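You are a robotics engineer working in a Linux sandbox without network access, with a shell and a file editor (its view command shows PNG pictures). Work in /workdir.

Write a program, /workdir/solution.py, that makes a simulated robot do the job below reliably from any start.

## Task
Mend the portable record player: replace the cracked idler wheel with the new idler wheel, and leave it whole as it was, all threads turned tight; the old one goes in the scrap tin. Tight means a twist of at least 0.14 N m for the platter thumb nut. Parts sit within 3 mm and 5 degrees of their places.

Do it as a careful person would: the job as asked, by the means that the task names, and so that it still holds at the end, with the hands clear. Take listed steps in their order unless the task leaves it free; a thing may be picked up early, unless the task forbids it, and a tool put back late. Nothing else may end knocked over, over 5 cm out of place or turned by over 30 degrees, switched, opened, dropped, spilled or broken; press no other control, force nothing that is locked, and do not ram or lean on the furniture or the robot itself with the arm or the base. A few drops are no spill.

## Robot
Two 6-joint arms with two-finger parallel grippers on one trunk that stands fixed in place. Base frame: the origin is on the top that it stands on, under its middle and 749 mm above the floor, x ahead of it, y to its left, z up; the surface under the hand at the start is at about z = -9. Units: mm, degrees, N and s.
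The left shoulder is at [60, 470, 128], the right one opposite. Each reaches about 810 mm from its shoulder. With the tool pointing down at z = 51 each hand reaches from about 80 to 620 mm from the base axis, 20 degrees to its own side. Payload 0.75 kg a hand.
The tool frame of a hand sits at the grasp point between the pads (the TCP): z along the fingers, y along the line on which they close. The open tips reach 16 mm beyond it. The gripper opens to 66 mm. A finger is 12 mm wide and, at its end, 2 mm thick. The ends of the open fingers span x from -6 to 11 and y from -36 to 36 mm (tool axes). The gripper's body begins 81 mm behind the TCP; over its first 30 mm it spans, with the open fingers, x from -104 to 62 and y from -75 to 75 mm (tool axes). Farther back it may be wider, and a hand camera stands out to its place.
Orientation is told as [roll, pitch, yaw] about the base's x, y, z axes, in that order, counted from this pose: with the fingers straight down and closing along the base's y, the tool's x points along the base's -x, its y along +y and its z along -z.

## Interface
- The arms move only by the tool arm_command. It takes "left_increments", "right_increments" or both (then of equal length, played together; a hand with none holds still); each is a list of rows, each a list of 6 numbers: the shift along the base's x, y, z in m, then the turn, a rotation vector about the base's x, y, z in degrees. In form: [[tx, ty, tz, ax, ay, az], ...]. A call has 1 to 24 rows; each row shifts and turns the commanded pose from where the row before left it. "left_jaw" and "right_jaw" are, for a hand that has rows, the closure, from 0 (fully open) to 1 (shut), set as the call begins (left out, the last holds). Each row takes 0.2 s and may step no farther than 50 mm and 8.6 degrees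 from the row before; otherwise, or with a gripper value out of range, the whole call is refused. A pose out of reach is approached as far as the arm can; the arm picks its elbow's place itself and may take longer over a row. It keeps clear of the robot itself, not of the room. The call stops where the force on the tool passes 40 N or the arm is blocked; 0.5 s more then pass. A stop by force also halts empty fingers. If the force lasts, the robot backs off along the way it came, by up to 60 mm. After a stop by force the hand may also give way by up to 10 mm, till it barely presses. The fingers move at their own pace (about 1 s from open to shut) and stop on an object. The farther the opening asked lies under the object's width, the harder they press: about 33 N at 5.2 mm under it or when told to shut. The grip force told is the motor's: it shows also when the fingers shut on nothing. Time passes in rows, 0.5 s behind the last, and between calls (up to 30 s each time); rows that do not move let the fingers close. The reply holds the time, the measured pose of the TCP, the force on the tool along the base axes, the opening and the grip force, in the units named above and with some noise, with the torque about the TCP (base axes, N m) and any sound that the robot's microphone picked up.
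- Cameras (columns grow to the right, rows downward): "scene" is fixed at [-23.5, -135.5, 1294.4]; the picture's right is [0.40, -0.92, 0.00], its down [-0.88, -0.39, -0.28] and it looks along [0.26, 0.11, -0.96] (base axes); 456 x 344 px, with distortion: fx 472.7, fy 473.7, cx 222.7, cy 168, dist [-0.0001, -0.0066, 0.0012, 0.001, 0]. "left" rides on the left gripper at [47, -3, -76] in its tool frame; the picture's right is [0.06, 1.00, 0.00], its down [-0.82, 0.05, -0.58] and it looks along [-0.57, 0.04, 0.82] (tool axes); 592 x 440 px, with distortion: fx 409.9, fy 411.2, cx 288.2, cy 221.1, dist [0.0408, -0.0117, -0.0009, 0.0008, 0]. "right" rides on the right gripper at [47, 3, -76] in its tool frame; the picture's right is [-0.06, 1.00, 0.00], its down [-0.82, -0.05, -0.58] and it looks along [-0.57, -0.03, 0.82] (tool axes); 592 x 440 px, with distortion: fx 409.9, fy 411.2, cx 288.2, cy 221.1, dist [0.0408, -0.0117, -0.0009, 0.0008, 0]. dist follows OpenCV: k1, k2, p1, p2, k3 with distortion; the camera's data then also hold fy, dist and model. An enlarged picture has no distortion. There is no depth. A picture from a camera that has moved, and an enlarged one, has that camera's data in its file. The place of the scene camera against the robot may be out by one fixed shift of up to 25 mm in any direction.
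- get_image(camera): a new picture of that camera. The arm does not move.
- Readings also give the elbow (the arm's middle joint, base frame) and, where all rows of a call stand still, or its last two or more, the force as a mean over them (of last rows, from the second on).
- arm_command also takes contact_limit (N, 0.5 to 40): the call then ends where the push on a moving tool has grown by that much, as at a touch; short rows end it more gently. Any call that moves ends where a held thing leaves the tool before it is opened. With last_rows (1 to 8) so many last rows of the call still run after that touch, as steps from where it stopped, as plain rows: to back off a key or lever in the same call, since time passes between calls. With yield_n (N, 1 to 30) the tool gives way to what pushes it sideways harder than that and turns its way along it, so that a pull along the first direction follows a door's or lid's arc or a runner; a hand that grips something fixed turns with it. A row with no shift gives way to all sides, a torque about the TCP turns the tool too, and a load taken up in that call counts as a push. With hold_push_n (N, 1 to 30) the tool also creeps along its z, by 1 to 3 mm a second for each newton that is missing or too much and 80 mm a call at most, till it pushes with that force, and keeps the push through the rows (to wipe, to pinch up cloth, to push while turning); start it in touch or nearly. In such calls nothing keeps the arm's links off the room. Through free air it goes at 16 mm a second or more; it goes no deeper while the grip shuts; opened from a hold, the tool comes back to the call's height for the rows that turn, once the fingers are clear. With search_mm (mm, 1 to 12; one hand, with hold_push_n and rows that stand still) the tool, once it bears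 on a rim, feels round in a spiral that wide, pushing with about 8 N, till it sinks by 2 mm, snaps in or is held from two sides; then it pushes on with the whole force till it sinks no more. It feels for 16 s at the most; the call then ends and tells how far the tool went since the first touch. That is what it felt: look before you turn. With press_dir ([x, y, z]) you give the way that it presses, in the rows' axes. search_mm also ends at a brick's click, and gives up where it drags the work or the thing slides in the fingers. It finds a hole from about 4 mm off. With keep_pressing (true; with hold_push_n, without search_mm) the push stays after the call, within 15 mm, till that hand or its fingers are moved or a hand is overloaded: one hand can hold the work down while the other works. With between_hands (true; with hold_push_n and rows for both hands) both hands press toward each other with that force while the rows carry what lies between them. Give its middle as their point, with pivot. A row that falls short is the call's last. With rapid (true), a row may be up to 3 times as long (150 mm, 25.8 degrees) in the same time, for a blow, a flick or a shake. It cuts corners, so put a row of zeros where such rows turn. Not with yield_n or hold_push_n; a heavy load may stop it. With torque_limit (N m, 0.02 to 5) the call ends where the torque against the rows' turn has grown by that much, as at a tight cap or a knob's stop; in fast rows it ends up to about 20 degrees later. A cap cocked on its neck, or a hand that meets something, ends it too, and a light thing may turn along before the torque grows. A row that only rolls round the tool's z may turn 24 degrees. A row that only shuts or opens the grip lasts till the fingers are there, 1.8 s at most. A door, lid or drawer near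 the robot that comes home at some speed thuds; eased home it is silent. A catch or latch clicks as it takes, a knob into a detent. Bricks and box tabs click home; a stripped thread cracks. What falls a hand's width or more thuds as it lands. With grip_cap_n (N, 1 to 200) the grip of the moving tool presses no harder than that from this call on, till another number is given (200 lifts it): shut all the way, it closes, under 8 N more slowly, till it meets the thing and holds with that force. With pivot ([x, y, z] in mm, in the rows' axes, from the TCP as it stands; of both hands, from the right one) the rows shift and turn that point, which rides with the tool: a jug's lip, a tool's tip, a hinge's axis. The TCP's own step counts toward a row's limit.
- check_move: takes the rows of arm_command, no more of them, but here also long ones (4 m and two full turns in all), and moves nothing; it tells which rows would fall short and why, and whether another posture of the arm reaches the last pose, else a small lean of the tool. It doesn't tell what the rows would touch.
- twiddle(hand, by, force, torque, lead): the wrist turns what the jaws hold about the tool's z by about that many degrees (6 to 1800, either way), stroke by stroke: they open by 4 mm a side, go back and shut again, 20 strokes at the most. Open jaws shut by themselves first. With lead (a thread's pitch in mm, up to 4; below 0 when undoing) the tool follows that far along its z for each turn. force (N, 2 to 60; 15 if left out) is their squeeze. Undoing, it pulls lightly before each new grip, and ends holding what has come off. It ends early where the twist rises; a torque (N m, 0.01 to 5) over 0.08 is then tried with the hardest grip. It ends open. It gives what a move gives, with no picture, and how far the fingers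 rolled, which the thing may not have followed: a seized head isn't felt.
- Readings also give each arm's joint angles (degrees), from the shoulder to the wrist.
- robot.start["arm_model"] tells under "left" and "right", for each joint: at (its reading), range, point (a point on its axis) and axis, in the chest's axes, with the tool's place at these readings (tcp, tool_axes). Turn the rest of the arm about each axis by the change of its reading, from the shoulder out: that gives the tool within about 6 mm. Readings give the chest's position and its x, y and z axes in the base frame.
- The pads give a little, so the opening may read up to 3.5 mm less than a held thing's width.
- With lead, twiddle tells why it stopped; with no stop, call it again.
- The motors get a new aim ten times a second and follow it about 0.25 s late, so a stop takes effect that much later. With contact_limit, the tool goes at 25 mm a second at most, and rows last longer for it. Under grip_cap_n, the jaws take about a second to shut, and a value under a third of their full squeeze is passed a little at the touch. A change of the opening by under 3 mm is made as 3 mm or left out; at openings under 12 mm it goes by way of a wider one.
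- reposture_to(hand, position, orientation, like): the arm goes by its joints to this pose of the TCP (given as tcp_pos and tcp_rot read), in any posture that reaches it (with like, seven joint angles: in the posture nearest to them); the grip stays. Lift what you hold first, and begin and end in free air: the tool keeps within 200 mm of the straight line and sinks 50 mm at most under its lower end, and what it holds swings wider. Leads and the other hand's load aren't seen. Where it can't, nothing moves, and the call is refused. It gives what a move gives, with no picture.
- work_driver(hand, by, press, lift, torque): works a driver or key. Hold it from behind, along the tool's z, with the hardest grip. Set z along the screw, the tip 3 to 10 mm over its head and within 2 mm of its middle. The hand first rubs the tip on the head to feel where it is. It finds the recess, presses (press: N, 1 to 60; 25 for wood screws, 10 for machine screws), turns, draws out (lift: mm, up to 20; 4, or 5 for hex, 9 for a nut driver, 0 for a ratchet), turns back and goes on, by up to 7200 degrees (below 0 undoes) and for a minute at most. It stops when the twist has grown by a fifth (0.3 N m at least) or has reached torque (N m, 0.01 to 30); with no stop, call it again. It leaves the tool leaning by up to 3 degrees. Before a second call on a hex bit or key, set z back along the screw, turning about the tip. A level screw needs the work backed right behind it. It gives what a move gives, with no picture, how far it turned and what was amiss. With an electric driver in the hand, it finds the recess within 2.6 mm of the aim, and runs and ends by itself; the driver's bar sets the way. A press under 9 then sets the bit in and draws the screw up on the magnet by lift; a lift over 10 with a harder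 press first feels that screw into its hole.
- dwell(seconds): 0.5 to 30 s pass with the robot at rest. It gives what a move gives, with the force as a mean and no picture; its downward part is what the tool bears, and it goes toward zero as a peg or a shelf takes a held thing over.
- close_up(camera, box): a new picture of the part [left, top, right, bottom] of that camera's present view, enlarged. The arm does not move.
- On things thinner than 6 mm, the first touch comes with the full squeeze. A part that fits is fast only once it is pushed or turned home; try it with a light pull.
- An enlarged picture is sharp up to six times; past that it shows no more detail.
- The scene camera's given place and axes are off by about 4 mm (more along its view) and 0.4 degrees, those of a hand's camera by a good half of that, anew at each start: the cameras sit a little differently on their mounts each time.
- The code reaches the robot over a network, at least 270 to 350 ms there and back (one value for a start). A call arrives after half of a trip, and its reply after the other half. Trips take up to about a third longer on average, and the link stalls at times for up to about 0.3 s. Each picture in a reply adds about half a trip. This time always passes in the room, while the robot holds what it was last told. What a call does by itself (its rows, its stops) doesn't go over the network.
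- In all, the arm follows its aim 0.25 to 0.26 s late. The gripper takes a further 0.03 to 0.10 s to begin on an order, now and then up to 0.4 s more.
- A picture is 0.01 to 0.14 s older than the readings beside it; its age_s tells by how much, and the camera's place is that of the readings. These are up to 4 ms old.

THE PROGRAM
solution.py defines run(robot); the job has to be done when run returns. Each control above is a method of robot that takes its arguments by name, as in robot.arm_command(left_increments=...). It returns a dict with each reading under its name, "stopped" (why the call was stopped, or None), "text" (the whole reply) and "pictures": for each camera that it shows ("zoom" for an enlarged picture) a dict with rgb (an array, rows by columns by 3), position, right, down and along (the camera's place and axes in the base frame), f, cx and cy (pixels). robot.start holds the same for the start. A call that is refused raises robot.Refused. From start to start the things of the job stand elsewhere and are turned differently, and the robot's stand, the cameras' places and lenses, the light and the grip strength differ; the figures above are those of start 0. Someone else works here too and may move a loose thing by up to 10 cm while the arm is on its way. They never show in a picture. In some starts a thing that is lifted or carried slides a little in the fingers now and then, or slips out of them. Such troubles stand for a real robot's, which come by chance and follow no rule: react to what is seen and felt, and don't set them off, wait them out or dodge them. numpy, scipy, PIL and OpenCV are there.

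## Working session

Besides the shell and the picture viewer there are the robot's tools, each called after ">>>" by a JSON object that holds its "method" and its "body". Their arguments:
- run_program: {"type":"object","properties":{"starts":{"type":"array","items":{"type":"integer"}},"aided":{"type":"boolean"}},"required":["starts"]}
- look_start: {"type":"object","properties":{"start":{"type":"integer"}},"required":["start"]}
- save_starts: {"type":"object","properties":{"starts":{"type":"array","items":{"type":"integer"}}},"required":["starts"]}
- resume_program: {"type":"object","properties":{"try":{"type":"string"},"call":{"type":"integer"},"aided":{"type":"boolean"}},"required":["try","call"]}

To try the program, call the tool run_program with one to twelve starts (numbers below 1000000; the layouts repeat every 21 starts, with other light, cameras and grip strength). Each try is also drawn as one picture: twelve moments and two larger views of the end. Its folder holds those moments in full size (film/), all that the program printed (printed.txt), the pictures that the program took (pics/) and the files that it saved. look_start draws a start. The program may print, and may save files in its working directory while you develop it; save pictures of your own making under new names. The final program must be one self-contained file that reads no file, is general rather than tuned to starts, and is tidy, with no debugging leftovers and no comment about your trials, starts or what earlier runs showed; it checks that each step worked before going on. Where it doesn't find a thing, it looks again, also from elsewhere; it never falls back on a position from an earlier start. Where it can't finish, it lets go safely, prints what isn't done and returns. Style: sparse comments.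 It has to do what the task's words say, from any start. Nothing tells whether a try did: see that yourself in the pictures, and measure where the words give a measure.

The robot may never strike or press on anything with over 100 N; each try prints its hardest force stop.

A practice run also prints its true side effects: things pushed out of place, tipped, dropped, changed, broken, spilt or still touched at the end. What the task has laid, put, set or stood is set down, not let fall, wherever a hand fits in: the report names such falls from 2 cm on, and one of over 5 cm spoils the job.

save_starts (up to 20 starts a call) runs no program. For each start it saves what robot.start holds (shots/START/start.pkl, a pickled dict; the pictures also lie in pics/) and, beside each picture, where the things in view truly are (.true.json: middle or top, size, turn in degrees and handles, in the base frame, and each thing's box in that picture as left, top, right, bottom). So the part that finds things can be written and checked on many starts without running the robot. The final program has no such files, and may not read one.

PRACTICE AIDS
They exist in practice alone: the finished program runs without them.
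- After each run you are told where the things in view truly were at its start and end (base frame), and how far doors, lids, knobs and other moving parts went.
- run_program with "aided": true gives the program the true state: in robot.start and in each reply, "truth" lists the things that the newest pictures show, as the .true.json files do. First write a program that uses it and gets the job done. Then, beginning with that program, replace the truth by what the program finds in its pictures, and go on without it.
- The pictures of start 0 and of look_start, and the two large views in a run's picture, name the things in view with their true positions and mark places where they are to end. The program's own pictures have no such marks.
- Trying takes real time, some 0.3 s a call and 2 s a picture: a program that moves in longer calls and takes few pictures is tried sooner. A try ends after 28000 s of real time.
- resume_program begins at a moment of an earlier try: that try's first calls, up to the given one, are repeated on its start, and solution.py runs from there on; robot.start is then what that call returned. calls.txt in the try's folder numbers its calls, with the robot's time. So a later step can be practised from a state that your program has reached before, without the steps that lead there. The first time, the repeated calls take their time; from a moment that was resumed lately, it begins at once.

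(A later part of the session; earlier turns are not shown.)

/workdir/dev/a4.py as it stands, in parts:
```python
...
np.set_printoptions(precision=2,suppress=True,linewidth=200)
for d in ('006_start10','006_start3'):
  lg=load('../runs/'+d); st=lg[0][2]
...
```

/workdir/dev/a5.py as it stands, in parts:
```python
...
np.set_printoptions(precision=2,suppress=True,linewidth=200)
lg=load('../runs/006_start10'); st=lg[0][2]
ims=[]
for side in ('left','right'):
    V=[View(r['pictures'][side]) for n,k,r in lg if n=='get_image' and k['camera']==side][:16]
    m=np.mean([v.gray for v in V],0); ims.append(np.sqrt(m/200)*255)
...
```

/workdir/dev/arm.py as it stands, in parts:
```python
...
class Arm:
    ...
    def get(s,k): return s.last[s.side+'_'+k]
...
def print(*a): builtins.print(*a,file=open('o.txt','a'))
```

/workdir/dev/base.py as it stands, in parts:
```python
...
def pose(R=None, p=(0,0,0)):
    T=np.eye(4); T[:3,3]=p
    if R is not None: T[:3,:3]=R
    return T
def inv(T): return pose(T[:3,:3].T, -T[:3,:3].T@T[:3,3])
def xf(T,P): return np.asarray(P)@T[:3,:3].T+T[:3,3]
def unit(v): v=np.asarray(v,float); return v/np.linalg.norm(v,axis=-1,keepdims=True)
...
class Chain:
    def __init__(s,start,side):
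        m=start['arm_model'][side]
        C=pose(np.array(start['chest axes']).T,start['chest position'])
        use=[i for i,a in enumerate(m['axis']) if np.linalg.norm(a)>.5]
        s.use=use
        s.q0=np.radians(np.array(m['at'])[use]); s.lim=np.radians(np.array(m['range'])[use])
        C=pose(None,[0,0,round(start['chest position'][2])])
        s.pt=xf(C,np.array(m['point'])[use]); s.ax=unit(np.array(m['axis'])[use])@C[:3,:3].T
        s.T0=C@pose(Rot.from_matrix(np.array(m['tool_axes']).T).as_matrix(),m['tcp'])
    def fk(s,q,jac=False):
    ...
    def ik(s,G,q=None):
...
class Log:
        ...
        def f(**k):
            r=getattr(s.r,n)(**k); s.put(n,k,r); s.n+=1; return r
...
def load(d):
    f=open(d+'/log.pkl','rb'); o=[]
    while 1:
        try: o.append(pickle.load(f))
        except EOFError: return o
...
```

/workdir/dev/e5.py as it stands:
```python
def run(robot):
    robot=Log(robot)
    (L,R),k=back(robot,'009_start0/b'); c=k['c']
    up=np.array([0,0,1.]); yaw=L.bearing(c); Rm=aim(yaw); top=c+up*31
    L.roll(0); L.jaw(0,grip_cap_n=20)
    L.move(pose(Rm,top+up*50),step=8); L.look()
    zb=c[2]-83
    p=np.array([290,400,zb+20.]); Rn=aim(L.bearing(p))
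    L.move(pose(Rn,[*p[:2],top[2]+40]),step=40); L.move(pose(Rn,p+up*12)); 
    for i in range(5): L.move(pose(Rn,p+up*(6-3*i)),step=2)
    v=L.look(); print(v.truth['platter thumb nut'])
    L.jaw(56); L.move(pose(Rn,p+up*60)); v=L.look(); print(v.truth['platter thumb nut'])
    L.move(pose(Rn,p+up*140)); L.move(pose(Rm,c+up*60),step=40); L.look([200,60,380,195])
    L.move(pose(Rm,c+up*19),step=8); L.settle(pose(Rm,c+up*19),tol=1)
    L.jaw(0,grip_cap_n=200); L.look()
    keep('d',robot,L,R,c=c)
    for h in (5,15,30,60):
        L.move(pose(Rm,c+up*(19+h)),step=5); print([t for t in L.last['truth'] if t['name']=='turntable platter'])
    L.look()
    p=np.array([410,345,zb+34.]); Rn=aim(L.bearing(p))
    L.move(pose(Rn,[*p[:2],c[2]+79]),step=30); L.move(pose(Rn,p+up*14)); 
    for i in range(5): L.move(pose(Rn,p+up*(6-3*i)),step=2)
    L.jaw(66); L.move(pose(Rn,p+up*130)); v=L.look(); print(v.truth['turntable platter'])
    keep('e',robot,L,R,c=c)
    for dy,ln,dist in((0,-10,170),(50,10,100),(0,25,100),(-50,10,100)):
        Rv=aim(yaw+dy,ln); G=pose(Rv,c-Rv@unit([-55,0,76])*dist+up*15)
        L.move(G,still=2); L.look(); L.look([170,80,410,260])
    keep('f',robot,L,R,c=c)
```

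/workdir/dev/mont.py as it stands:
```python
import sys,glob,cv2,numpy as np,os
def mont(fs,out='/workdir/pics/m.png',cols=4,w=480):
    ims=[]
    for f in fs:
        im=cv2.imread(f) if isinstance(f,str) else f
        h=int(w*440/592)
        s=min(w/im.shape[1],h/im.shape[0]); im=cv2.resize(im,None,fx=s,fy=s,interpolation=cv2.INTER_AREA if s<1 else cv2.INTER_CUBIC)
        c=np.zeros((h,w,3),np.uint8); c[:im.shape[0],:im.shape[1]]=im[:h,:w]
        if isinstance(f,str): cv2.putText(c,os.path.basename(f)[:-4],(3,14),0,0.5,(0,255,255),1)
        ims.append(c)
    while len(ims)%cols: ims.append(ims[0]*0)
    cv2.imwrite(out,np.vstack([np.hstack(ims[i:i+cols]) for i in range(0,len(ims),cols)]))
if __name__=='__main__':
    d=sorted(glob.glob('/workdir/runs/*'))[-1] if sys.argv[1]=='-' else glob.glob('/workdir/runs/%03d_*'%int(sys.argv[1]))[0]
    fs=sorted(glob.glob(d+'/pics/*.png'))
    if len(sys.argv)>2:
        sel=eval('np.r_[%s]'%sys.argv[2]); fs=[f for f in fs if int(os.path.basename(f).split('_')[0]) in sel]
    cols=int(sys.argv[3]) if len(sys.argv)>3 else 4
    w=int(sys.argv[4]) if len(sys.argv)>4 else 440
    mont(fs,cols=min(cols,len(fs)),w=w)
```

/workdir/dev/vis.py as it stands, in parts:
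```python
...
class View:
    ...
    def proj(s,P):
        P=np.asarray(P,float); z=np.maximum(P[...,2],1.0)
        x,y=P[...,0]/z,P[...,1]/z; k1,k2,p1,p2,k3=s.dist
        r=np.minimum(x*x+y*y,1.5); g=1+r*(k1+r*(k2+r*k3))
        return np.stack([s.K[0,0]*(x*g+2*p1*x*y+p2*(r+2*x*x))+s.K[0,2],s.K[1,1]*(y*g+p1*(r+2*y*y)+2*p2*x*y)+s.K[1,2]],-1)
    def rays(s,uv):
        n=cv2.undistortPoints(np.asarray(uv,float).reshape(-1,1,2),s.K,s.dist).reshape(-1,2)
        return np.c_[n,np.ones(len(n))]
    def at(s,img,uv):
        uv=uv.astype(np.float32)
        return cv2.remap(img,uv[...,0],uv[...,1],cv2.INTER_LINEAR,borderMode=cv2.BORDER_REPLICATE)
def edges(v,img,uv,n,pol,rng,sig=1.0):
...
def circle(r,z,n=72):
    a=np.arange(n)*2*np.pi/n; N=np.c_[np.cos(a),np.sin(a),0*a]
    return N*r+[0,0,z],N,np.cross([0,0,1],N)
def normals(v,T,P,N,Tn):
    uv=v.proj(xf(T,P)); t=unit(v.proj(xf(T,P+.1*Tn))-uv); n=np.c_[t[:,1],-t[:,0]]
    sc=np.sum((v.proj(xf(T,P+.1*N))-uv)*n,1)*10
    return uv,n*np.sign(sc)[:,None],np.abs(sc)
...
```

View /workdir/pics/m.png

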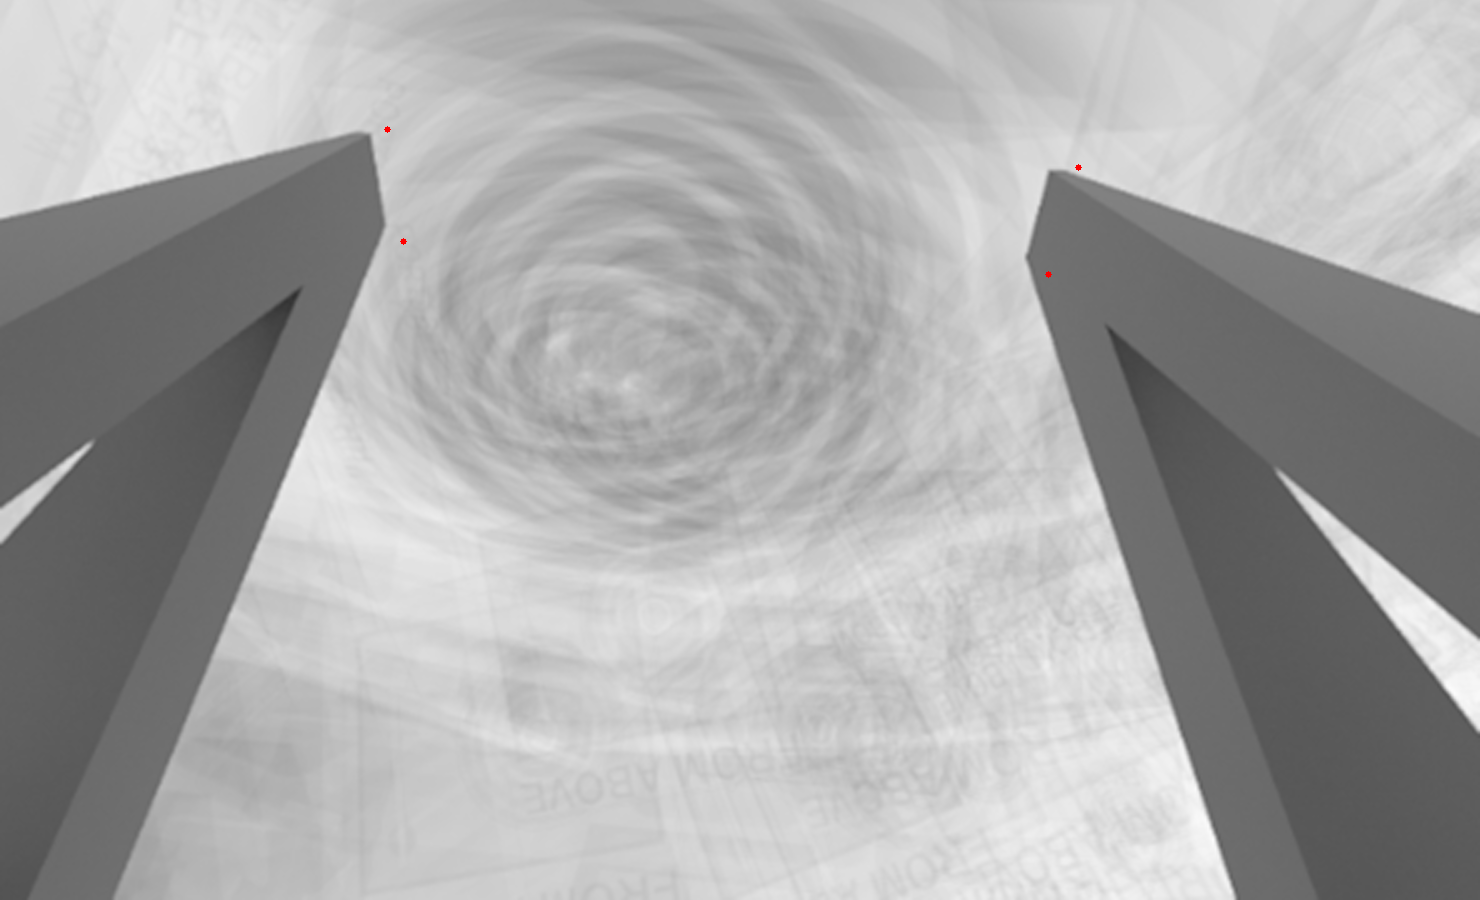

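```bash
cd /workdir/dev; cat > a6.py <<'E'
exec(open('base.py').read()); exec(open('vis.py').read())
np.set_printoptions(precision=2,suppress=True,linewidth=200)
def fmodel(sh,w):
    hw,k1,t,k3=sh; P=[];N=[];Tn=[]
    for s in(-1,1):
        for a,b,n,m in (((-hw+1,0,16),(hw-1,0,16),(0,-1,0),12),((-hw-k1*2,0,14),(-hw-k1*30,0,-14),(0,-1,0),24),((hw+k1*2,t+k3*2,14),(hw+k1*18,t+k3*18,-2),(1,0,0),20)):
            a=np.array(a,float);b=np.array(b,float); f=np.array([1,s,1])
            P.append((np.linspace(a,b,m)+[0,w/2,0])*f); N+= [n*f]*m; Tn+=[unit(b-a)*f]*m
    return np.vstack(P),np.array(N,float),np.array(Tn)
sh=np.array([5,.2,1.5,.6])
def fit(v,X,w,sh,free):
    P,N,Tn=fmodel(sh,w); T=inv(X); img=np.log(v.gray+15)*50
    a=np.arange(-5,5.1,.5); D=np.stack(np.meshgrid(a,a,a[::2]),-1).reshape(-1,1,3)
    s=np.clip(v.at(img,v.proj(xf(T,P+.6*N)+D))-v.at(img,v.proj(xf(T,P-.6*N)+D)),-25,25).sum(1)
    T=pose(None,D[s.argmax(),0])@T
    for rng in ((12,8) if free else ())+(4,3,2,2):
        P,N,Tn=fmodel(sh,w)
        uv,n,sc=normals(v,T,P,N,Tn); d,g=edges(v,v.gray,uv,n,np.ones(len(P)),rng,.7); q=uv+d[:,None]*n; ok=g>3
        res=lambda x:np.sum((v.proj(xf(T,fmodel(sh+x[3:]*free,w)[0]+x[:3]))-q)*n,1)[ok]
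        o=least_squares(res,np.zeros(7),loss='cauchy',f_scale=rng*.15); T=T@pose(None,o.x[:3]); sh=sh+o.x[3:]*free
    return inv(T)[:3,3]-X[:3,3],sh,(np.abs(o.fun)<.5).mean()
S=[]
for d in ('006_start10','006_start3','009_start0'):
  lg=load('../runs/'+d); st=lg[0][2]
  for side in ('left','right'):
    V=[View(r['pictures'][side]) for n,k,r in lg if n=='get_image' and k['camera']==side][:5]
    if not V: continue
    v=V[0]; v.gray=np.mean([v.gray for v in V],0)
    X=inv(Chain(st,side).T0)@View(st['pictures'][side]).T
    r=fit(v,X,66,sh,1); S.append(r[1]); print(d,side,r,'camaxes',X[:3,:3].T@r[0])
sh=np.median(S,0); print(sh)
for side in ('left','right'):
  O=[]
  for s in range(20):
    st=pickle.load(open(f'../shots/{s}/start.pkl','rb')); v=View(st['pictures'][side])
    r=fit(v,inv(Chain(st,side).T0)@v.T,66,sh,0); O.append(np.r_[r[0],r[2]])
  O=np.array(O); print(O.T,O.mean(0),O.std(0))
E
python3 a6.py
```

```text
006_start10 left (array([-4.95,  2.09, -1.77]), array([10.18,  0.16, 53.33,  1.73]), np.float64(0.9516129032258065)) camaxes [1.79 5.16 1.46]
006_start10 right (array([-1.81,  0.15, -0.05]), array([ 5.84,  0.16, -4.09,  0.57]), np.float64(0.9166666666666666)) camaxes [0.26 1.5  0.99]
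006_start3 left (array([-3.24, -1.48, -3.  ]), array([4.05, 0.2 , 9.48, 0.41]), np.float64(0.7454545454545455)) camaxes [-1.67  4.3  -0.66]
006_start3 right (array([-3.71, -1.16, -1.38]), array([4.26, 0.17, 7.6 , 0.54]), np.float64(0.9642857142857143)) camaxes [-0.94  3.89  1.03]
009_start0 left (array([-3.08,  0.76, -4.17]), array([ 6.2 ,  0.16, -7.69,  0.61]), np.float64(0.8736842105263158)) camaxes [ 0.57  4.95 -1.61]
[5.84 0.16 7.6  0.57]
[[-1.74 -0.91 -4.62 -3.72 -0.9  -0.03 -2.96  0.85 -3.7  -2.84  0.48 -3.15 -3.45 -2.09 -1.34 -2.84 -0.17 -0.78 -1.06 -1.65]
 [ 0.77  0.95 -0.52 -1.26  1.29  0.05  3.22  0.47  2.08  2.14  2.05  1.46  0.88 -2.42  2.64 -2.05 -0.2   0.68  1.92  0.77]
 [ 2.34  3.82  2.62  3.13  3.74  8.04  4.93  6.57  3.51  2.49  5.28  3.51  6.31  2.95  5.3   5.49  6.    4.42  6.03  5.91]
 [ 0.8   0.67  0.57  0.75  0.95  0.69  0.85  0.84  0.68  0.8   0.83  0.75  0.73  0.54  0.98  0.67  0.73  0.95  0.83  0.89]] [-1.83  0.74  4.62  0.78] [1.5  1.45 1.55 0.12]
[[-2.76 -4.6  -5.13 -4.09 -2.45 -1.78 -1.57 -7.36 -2.06  0.39 -0.72 -1.15 -1.81 -2.06 -1.55 -2.84 -0.87  1.16 -1.45 -2.33]
 [ 1.34 -1.24  0.37 -1.22  0.85  1.09  2.89  0.61  2.48  0.02  0.1  -0.18  0.93  1.68 -0.92 -1.36 -1.37  2.47  0.62  0.16]
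 [ 2.    4.45  1.55  4.93  7.26  6.97  6.9   2.33  7.52  6.13  6.75  1.25  3.46 -1.09  3.49  5.24  6.27 -7.95  4.4   3.47]
 [ 0.92  0.84  0.69  0.94  0.78  0.76  0.63  0.85  0.53  0.86  0.73  0.89  0.74  0.63  0.95  0.76  0.93  0.85  0.85  0.63]] [-2.25  0.47  3.77  0.79] [1.87 1.27 3.53 0.12]
```

```bash
cd /workdir/dev; cat > a7.py <<'E'
exec(open('base.py').read()); exec(open('vis.py').read())
np.set_printoptions(precision=2,suppress=True,linewidth=200)
st=pickle.load(open('../shots/10/start.pkl','rb')); v=View(st['pictures']['left']); X=inv(Chain(st,'left').T0)@v.T
def ray(p): return X[:3,:3]@v.rays(p)[0]
def tri(a,b):
    a,b=ray(a),ray(b); t=np.linalg.lstsq(np.c_[-a,b],[0,66,0],rcond=None)[0]; return a*t[0],b*t[1]
n=tri((147.5,132.7),(419.1,147.5)); f=tri((153.5,169.1),(410.3,182.7)); print(n,f)
mid=np.mean(n+f,0); print('cam',np.array([0,0,16])-mid,X[:3,3])
for p,c in(((45.1,439.5),f[0]),((494.3,439.5),f[1]),((0,210.5),n[0]),((591.5,253.5),n[1])):
    r=ray(p); d=r*c[1]/r[1]-c; print(d,d[0]/d[2])
E
python3 a7.py
```

```text
(array([-41.56, -31.49,  93.11]), array([-41.52,  34.51,  93.13])) (array([-51.32, -31.36,  93.1 ]), array([-51.36,  34.64,  93.08]))
cam [ 46.44  -1.57 -77.11] [ 46.42  -3.73 -75.64]
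[-10.66   0.   -62.11] 0.17164997610384683
[ -9.73   0.   -60.51] 0.1608454962051091
[ 13.18   0.   -53.4 ] -0.24689089354990545
[ 14.53   0.   -58.03] -0.25033546876361
```

```bash
cd /workdir/dev; cat >> a7.py <<'E'
C=np.array([1.7,0,16])-mid
for p in((142.7,131.9),(424.3,147.9),(-.5,166.7),(591.5,205.5)):
    r=ray(p); t=(6.6+4-C[0]-.25*C[2])/(r[0]+.25*r[2]); print(C+t*r)
E
python3 a7.py | tail -4
python3 - <<'E'
s=open('a6.py').read()
a=s.index("        for a,b,n,m in"); b=s.index("            a=np.array(a,float)")
s=s[:a]+"        for a,b,n,m in (((-2.4,0,16),(5.8,0,16),(0,-1,0),14),((-3.53,0,14),(-8.18,0,-14),(0,-1,0),20),((7.1,1.2+k3*2,14),(11.1,1.2+k3*18,-2),(1,0,0),20)):\n"+s[b:]
s=s.replace("sh=np.array([5,.2,1.5,.6])","sh=np.array([5,.2,1.5,.45])").replace("((12,8) if free else ())+","")
open('a6.py','w').write(s)
E
python3 a6.py
```

```text
[  6.46 -34.38  16.57]
[ 6.61 34.2  15.97]
[ 15.63 -44.09 -20.12]
[ 16.73  45.71 -24.53]
006_start10 left (array([ 1.85,  2.07, -1.97]), array([5.07, 0.2 , 1.5 , 0.29]), np.float64(0.8611111111111112)) camaxes [ 2.17 -0.28 -2.6 ]
006_start10 right (array([ 0.62,  0.17, -0.15]), array([4.37, 0.2 , 1.5 , 0.3 ]), np.float64(0.9074074074074074)) camaxes [ 0.13 -0.43 -0.48]
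006_start3 left (array([-2.32, -1.31, -4.08]), array([6.43, 0.2 , 1.5 , 0.26]), np.float64(0.5925925925925926)) camaxes [-1.44  4.17 -2.06]
006_start3 right (array([-2.72, -1.13, -1.54]), array([3.97, 0.2 , 1.5 , 0.29]), np.float64(0.7870370370370371)) camaxes [-0.97  3.16  0.34]
009_start0 left (array([-0.25,  0.75, -4.24]), array([4.95, 0.2 , 1.5 , 0.29]), np.float64(0.8611111111111112)) camaxes [ 0.73  2.68 -3.3 ]
[4.95 0.2  1.5  0.29]
[[-0.24  0.51 -4.1  -2.3   0.53  1.33 -1.55  2.18 -3.24 -2.38  1.85 -2.83 -2.   -0.74  0.04 -1.31  1.15  0.62  0.24 -0.25]
 [ 0.75  0.79  0.34 -1.37  1.25  0.02  3.27  0.47  1.23  2.99  2.06  0.55  0.78 -2.65  2.63 -2.22 -0.23  0.64  1.93  0.73]
 [-4.19 -2.57 -0.03 -3.83 -3.52  0.89 -1.87 -1.03  0.68 -0.04 -2.03  1.12 -0.18 -3.5  -1.85 -1.67 -1.56 -2.85 -1.06 -1.45]
 [ 0.88  0.52  0.64  0.54  0.71  0.88  0.8   0.87  0.65  0.63  0.82  0.71  0.53  0.58  0.91  0.45  0.97  0.8   0.9   0.68]] [-0.62  0.7  -1.53  0.72] [1.72 1.5  1.55 0.15]
[[-0.35 -4.09 -2.82 -2.66 -1.08 -0.39 -0.13 -4.94 -0.72  1.77  0.61  0.28 -0.39 -2.75 -0.12 -1.33  0.47 -1.38 -1.52 -2.01]
 [ 1.35 -0.43  0.43 -1.16  0.88  1.19  3.06  0.65  2.71  0.06  0.17 -0.12  0.97 -0.34 -0.87 -1.3  -1.37 -1.12 -0.47 -0.77]
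 [ 1.88  1.33  1.51 -1.59  0.24 -0.48  0.32  2.18  1.02 -1.38 -0.19 -5.77 -3.63  0.71 -3.48 -1.35 -0.97  0.44  1.19  0.63]
 [ 0.86  0.53  0.64  0.78  0.68  0.58  0.75  0.69  0.74  0.81  0.87  0.81  0.79  0.59  0.71  0.76  0.82  0.7   0.63  0.77]] [-1.18  0.17 -0.37  0.72] [1.61 1.22 1.99 0.09]
```

```bash
cd /workdir; python3 -c "
import pickle,cv2,numpy as np,sys
sys.path.insert(0,'dev'); from mont import mont
ims=[]
for s in range(20):
    d=pickle.load(open(f'shots/{s}/start.pkl','rb'))
    for c in ('left','right'):
        im=np.array(d['pictures'][c]['rgb'])[:,:,::-1].copy(); cv2.putText(im,str(s)+c[0],(5,420),0,1.5,(0,255,255),3); ims.append(im)
mont(ims,cols=8,w=230)
"
```

```text
(no output)
```

View /workdir/pics/m.png

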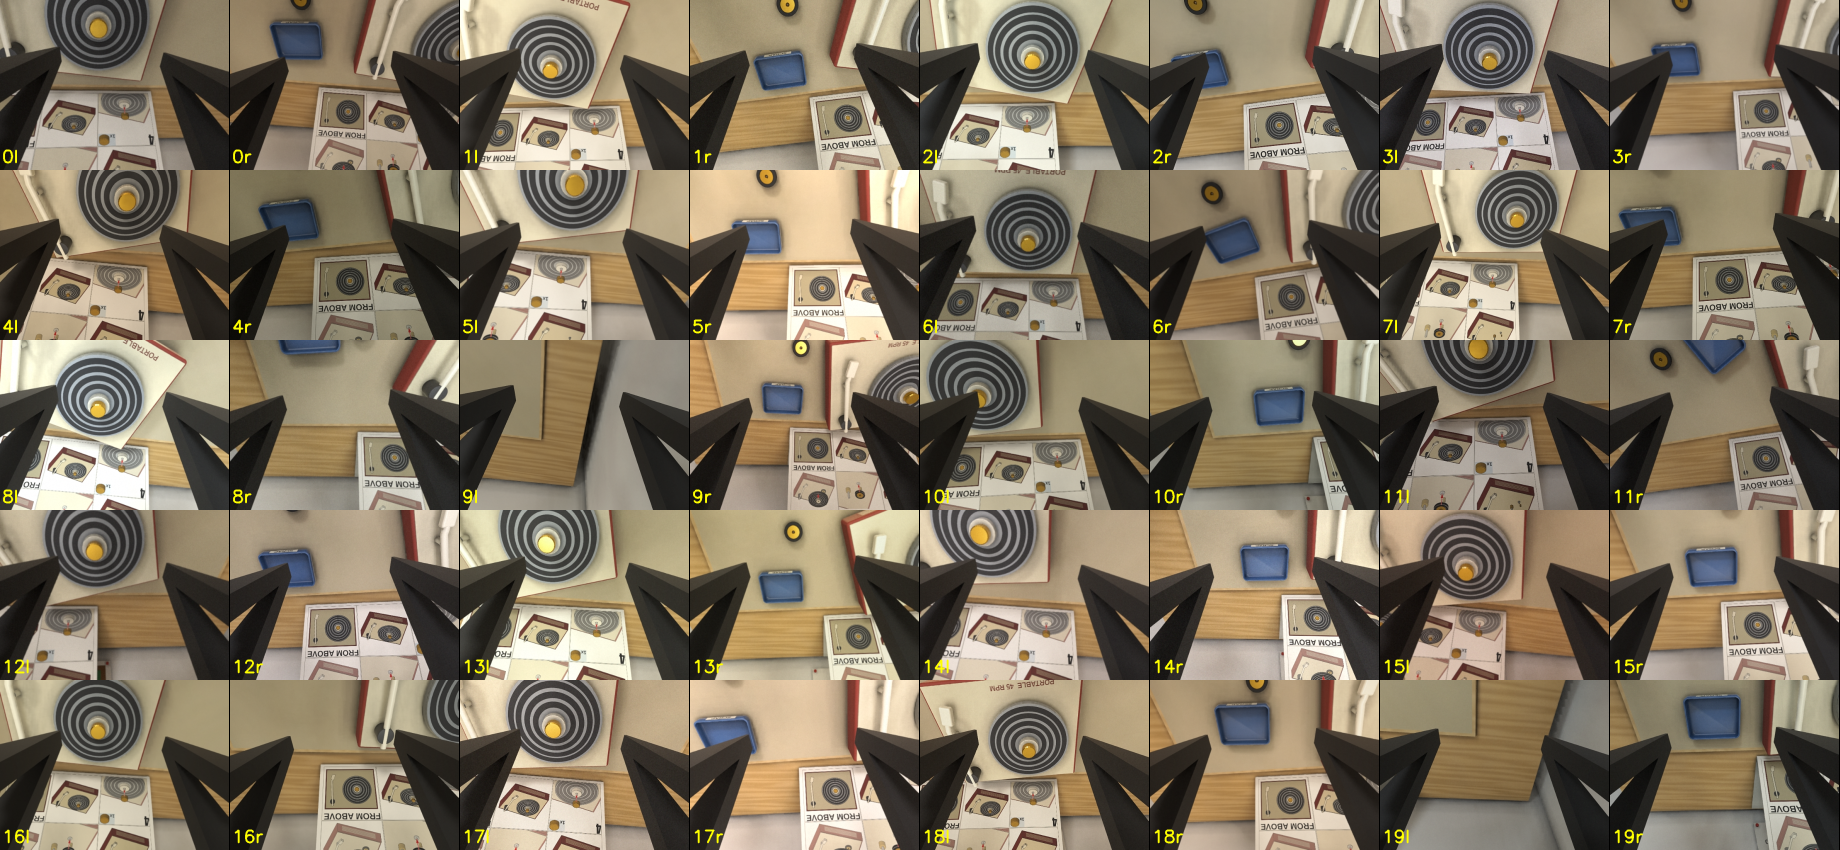

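```bash
mkdir -p /workdir/src; cd /workdir/src; cat > 10_geom.py <<'E'
"""Replaces the idler wheel of the portable record player.

Lengths are in mm. Poses are 4x4 matrices in the base frame, corrected by a calibration
that both hand cameras make on the platter's rings. A part's origin is the middle of its foot.
"""
import cv2
import numpy as np
from scipy.ndimage import gaussian_filter1d
from scipy.optimize import least_squares
from scipy.spatial.transform import Rotation

UP = np.array([0.0, 0.0, 1.0])
DOWN = np.diag([-1.0, 1.0, -1.0])
OPEN = 66.0
TIP = 16.0


class Trouble(Exception):
    """A step did not work out."""


class Slipped(Trouble):
    """The part is no longer between the fingers."""


# ---------------------------------------------------------------- geometry

def turn(vector):
    return cv2.Rodrigues(np.asarray(vector, float))[0]


def turn_of(R):
    return Rotation.from_matrix(R).as_rotvec()


def pose(p=(0, 0, 0), R=np.eye(3)):
    T = np.eye(4)
    T[:3, :3], T[:3, 3] = R, p
    return T


def inverse(T):
    return pose(-T[:3, :3].T @ T[:3, 3], T[:3, :3].T)


def apply(T, points):
    return np.asarray(points) @ T[:3, :3].T + T[:3, 3]


def shifted(T, shift):
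    return pose(T[:3, 3] + shift, T[:3, :3])


def unit(v):
    v = np.asarray(v, float)
    return v / np.maximum(np.linalg.norm(v, axis=-1, keepdims=True), 1e-9)


def apart(a, b):
    return float(np.hypot(a[0] - b[0], a[1] - b[1]))


def tilt(T):
    return float(np.degrees(np.arccos(np.clip(T[2, 2], -1, 1))))


def aim(yaw, lean=0.0):
    """Tool axes with the fingers down, leaning toward the heading yaw."""
    return Rotation.from_euler("yz", [-lean, yaw], degrees=True).as_matrix() @ DOWN


def grid(*axes):
    return np.stack(np.meshgrid(*axes), -1).reshape(-1, len(axes)).astype(float)


E
cat > 20_vision.py <<'E'
# ---------------------------------------------------------------- pictures

GREY, GOLD = 0, 1


class View:
    """A picture with its lens and the camera's pose."""

    def __init__(self, picture, gain=1.0):
        self.rgb = (np.asarray(picture["rgb"]) * gain).astype(np.float32)
        r, g, b = cv2.split(self.rgb)
        self.layers = np.dstack([(r + g + b) / 3, (r + g) / 2 - 1.3 * b])
        self.free = np.ones(r.shape, np.float32)
        self.size = np.array(r.shape[::-1])
        self.f = np.array([picture["f"], picture.get("fy", picture["f"])])
        self.c = np.array([picture["cx"], picture["cy"]])
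        self.dist = np.array(picture.get("dist", np.zeros(5)), float)
        axes = np.array([picture["right"], picture["down"], picture["along"]]).T
        self.T = pose(picture["position"], Rotation.from_matrix(axes).as_matrix())

    def pixels(self, points):
        P = apply(inverse(self.T), points)
        depth = np.maximum(P[..., 2], 1.0)
        x, y = P[..., 0] / depth, P[..., 1] / depth
        k1, k2, p1, p2, k3 = self.dist
        r = np.minimum(x * x + y * y, 1.5)
        g = 1 + r * (k1 + r * (k2 + r * k3)) + np.clip(2 * (p1 * y + p2 * x), -0.1, 0.1)
        return np.stack([x * g + p2 * r, y * g + p1 * r], -1) * self.f + self.c

    def on_level(self, uv, z):
        K = np.array([[self.f[0], 0, self.c[0]], [0, self.f[1], self.c[1]], [0, 0, 1]])
        n = cv2.undistortPoints(np.asarray(uv, float).reshape(-1, 1, 2), K, self.dist)[:, 0]
        rays = np.c_[n, np.ones(len(n))] @ self.T[:3, :3].T
        return self.T[:3, 3] + rays * (z - self.T[2, 3]) / np.minimum(rays[:, 2:], -0.05)

    def scale(self, point):
        return self.f[0] / max(apply(inverse(self.T), point)[2], 30.0)

    def read(self, image, points):
        return sample(image, self.pixels(points))

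    def sees(self, points):
        return self.read(self.free, points) > 0.99

    def hide(self, corners):
        hull = cv2.convexHull(np.clip(self.pixels(corners), -2e4, 2e4).astype(np.int32))
        cv2.fillConvexPoly(self.free, hull, 0)


def sample(image, uv):
    flat = uv.reshape(-1, 2).astype(np.float32)
    rows = np.resize(flat, (len(flat) // 1024 + 1, 1024, 2))
    values = cv2.remap(image, rows, None, cv2.INTER_LINEAR).reshape(-1, *image.shape[2:])
    return values[:len(flat)].reshape(uv.shape[:-1] + image.shape[2:])


def ring(radius, z=0.0, count=48):
    a = np.arange(count) * 2 * np.pi / count
    return np.c_[radius * np.cos(a), radius * np.sin(a), np.full(count, z)]


def edge_rows(points, outward, along, layer, sign):
    """Edge samples; sign tells whether the layer grows (+1) or falls (-1) outward."""
    columns = [np.broadcast_to(c, (len(points), len(np.atleast_2d(c)[0])))
               for c in (points, outward, along, [layer, sign])]
    return np.hstack(columns)


class Turned:
    """The visible edges of a turned part."""

    def __init__(self, circles, walls=(), solids=()):
        self.circles, self.walls, self.solids = circles, walls, solids

    def edges(self, eye):
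        rows = []
        for radius, z, layer, sign in self.circles:
            out = ring(1.0, count=48 if radius > 8 else 20)
            rows.append(edge_rows(out * radius + UP * z, out, np.cross(UP, out), layer, sign))
        for radius, low, high, layer, sign in self.walls:
            off_axis = np.hypot(eye[0], eye[1])
            for side in (-1, 1) if off_axis > 1.5 * radius else ():
                a = np.arctan2(eye[1], eye[0]) + side * np.arccos(radius / off_axis)
                out = np.array([np.cos(a), np.sin(a), 0])
                line = out * radius + np.outer(np.arange(low, high, 1.5), UP)
                rows.append(edge_rows(line, out, UP, layer, sign))
        rows = np.vstack(rows)
        for radius, low, high in self.solids:
            P, ray = rows[:, :3], eye - rows[:, :3]
            enter, leave = np.sort((np.array([[low + 0.1], [high - 0.1]]) - P[:, 2]) / ray[:, 2], 0)
            nearest = -np.sum(P[:, :2] * ray[:, :2], 1) / (np.sum(ray[:, :2] ** 2, 1) + 1e-9)
            t = np.clip(nearest, np.maximum(enter, 0), leave)
            inside = np.hypot(*(P + t[:, None] * ray)[:, :2].T) < radius - 0.03
            rows = rows[~(inside & (leave > 0))]
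        return rows


def contrast(view, shape, T, shifts, width):
    """How well the shape's edges show in the picture at each of the shifted places."""
    E = shape.edges(apply(inverse(T), view.T[:3, 3]))
    E = E[::len(E) // 100 + 1]
    outer, inner = (view.pixels(apply(T, E[:, :3] + side * width * E[:, 3:6]) + shifts[:, None])
                    for side in (1, -1))
    step = sample(view.layers, outer) - sample(view.layers, inner)
    step = step[:, np.arange(len(E)), E[:, 9].astype(int)] * E[:, 10]
    return (np.tanh(step / 25) * sample(view.free, outer) * sample(view.free, inner)).mean(1)


def edge_offsets(view, uv, normal, E, span):
    t = np.arange(-span - 3, span + 3.01, 0.5)
    line = uv[:, None] + normal[:, None] * t[:, None]
    i = np.arange(len(E))
    profile = sample(view.layers, line)[i, :, E[:, 9].astype(int)] * E[:, 10:11]
    slope = gaussian_filter1d(profile, 1.6, axis=1, order=1) * 2
    k = np.argmax(slope[:, 5:-5], 1) + 5
    a, b, c = slope[i, k - 1], slope[i, k], slope[i, k + 1]
    seen = sample(view.free, line[:, [2, len(t) // 2, -3]]).min(1) > 0.99
    found = seen & (b >= a) & (b >= c) & (b > 2.0)
    return t[k] + found * 0.25 * (a - c) / np.minimum(a - 2 * b + c, -1e-6), found, seen


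def fit(view, shape, T, search=4.0, height=0.02, slant=0.02):
    """Fits a shape's pose to a picture, and gives the share of its edges that agree.

    search, height and slant tell how far it may be off sideways, in height and in degrees.
    """
    start = T
    pitch = max(0.8, 1.2 / view.scale(T[:3, 3]))
    if search:
        span = np.arange(-search, search + 0.01, pitch)
        sight = unit(view.T[:3, 3] - T[:3, 3])
        depths = np.linspace(-height, height, 2 * int(min(height / 2.5, 5)) + 1) * (height >= 2.5)
        shifts = grid(span, span, depths) @ np.array([[1, 0, 0], [0, 1, 0], sight])
        T = shifted(T, shifts[np.argmax(contrast(view, shape, T, shifts, 1.2 * pitch))])
    scale = view.scale(T[:3, 3])
    share = 0.0
    for span in (2.0, 1.5, 1.0, 0.6, 0.4):
        span = max(span * scale, 1.5 + span)
        E = shape.edges(apply(inverse(T), view.T[:3, 3]))
        uv, out, ahead = (view.pixels(apply(T, E[:, :3] + 0.1 * d)) for d in (0, E[:, 3:6], E[:, 6:9]))
        normal = unit(ahead - uv)[:, ::-1] * [1, -1]
        normal *= np.sign(np.sum((out - uv) * normal, 1))[:, None]
        offset, found, seen = edge_offsets(view, uv, normal, E, span)
        if found.sum() < 10:
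            return T, 0.0

        def moved(x):
            return pose(T[:3, 3] + x[:3], T[:3, :3] @ turn([x[3] / 50, x[4] / 50, 0]))

        def misfit(x):
            U = moved(x)
            gap = np.sum((view.pixels(apply(U, E[:, :3])) - uv) * normal, 1) - offset
            return gap + x[5] * E[:, 10]

        x = np.zeros(6)
        for _ in range(3):
            weight = found / np.sqrt(1 + (misfit(x) / (0.25 * span)) ** 2)

            def residual(y):
                U = moved(y)
                return np.r_[misfit(y) * weight / 1.5, (U[2, 3] - start[2, 3]) / height,
                             np.degrees(U[:3, 2] - start[:3, 2]) / slant, y[5] / 0.3, y[:2] / 20]

            r = residual(x)
            J = np.array([(residual(x + 0.01 * e) - r) / 0.01 for e in np.eye(6)]).T
            x -= np.linalg.lstsq(J, r, rcond=None)[0]
        agree = found & (np.abs(misfit(x)) < max(0.7, 0.2 * scale))
        share = agree.sum() / max(seen.sum(), 0.45 * len(E))
        T = moved(x)
    return T, share


E
cd ../dev; cat > h.py <<'E'
import pickle,glob,os,sys
sys.path.insert(0,'/workdir/dev')
from mont import mont
for f in sorted(glob.glob('/workdir/src/[0-8]*.py')): exec(compile(open(f).read(),f,'exec'))
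np.set_printoptions(precision=2,suppress=True,linewidth=200)
def load(d):
    f=open(glob.glob('/workdir/runs/'+d)[0]+'/log.pkl','rb'); o=[]
    while 1:
        try: o.append(pickle.load(f))
        except Exception: return o
def draw(v,items,k=2):
    im=cv2.resize(np.clip(v.rgb*(0.6+0.4*v.free[...,None])+[0,0,40]*(1-v.free[...,None]),0,255).astype(np.uint8)[:,:,::-1],None,fx=k,fy=k,interpolation=cv2.INTER_CUBIC)
    for sh,T in items:
        P=sh if isinstance(sh,np.ndarray) else sh.edges(apply(inverse(T),v.T[:3,3]))[:,:3]
        for p in v.pixels(apply(T,P)): cv2.circle(im,tuple(np.clip(((p+.5)*k-.5)*16,-1e6,1e6).astype(int)),20,(0,255,0),-1,cv2.LINE_AA,4)
    return im
E
cat > a8.py <<'E'
exec(open('base.py').read()); bpose=pose; C0=Chain; G0=dict(globals())
import importlib.util
import base
exec(open('h.py').read())
st,sv,k=pickle.load(open('../runs/010_start0/f.pkl','rb')); c=k['c']; a=sv[0]; ch=base.Chain(st,'left')
V=[]
for n,kw,r in load('010*'):
    if 'left_joint angles' in r: q=np.radians(r['left_joint angles'])[ch.use]
    if n in('get_image','close_up'):
        v=View(list(r['pictures'].values())[0]); q=ch.ik(v.T@inverse(a['X0']),q); v.T=ch.fk(q+a['off'])@a['X']; v.tool=ch.fk(q+a['off']); V.append(v)
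print(c)
def tri(obs):
    A=np.zeros((3,3));b=np.zeros(3)
    for i,x,y in obs:
        v=V[i]; uv=(np.array([x%440,y%327])+.5)*(592/440 if v.size[1]==440 else 444/327)-.5
        o=v.T[:3,3]; d=unit(v.on_level(uv,0)[0]-o); M=np.eye(3)-np.outer(d,d); A+=M;b+=M@o
    P=np.linalg.solve(A,b); return apply(inverse(pose([*c[:2],c[2]-82.5],turn([0,0,np.radians(-101.4)]))),P)
if __name__=='__main__':
  print('tip',tri([(7,1528,489),(8,201,906),(10,1080,913),(12,203,1226),(14,1076,1241)]))
  print('wheel',tri([(8,190,725),(10,1247,714),(11,1522,708),(13,573,1071)]))
  print('capstan',tri([(8,258,745),(10,1271,789),(11,1568,716),(13,604,1049)]))
  print('corner',tri([(7,1481,629),(13,739,1229)]))
  print('armend',tri([(7,1486,612),(11,1489,859),(13,740,1237)]))
  print('pillar',tri([(7,1474,587),(11,1474,853),(13,714,1228)]))
  W=pose([*c[:2],c[2]-82.5],turn([0,0,np.radians(-101.4)]))
  for z in(85,92,100): print([apply(inverse(W),V[13].on_level((np.array(p)-[440,981])*592/440,z)[0]) for p in((550,1236),(584,1240),(612,1231))])
E
python3 a8.py
```

```text
[337.06 125.15  82.79]
tip [ -0.35  -0.13 106.09]
wheel [-30.29 -46.35  75.19]
capstan [-45.38 -26.66  73.86]
corner [157.41 112.33  74.86]
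armend [138.53 100.91  79.3 ]
pillar [125.71  68.58  81.29]
[array([154.7 , -89.84,  84.71]), array([160.86, -56.85,  84.71]), array([140.96, -27.83,  84.71])]
[array([141.44, -85.88,  91.71]), array([147.32, -54.41,  91.71]), array([128.34, -26.73,  91.71])]
[array([126.29, -81.35,  99.71]), array([131.85, -51.62,  99.71]), array([113.91, -25.47,  99.71])]
```

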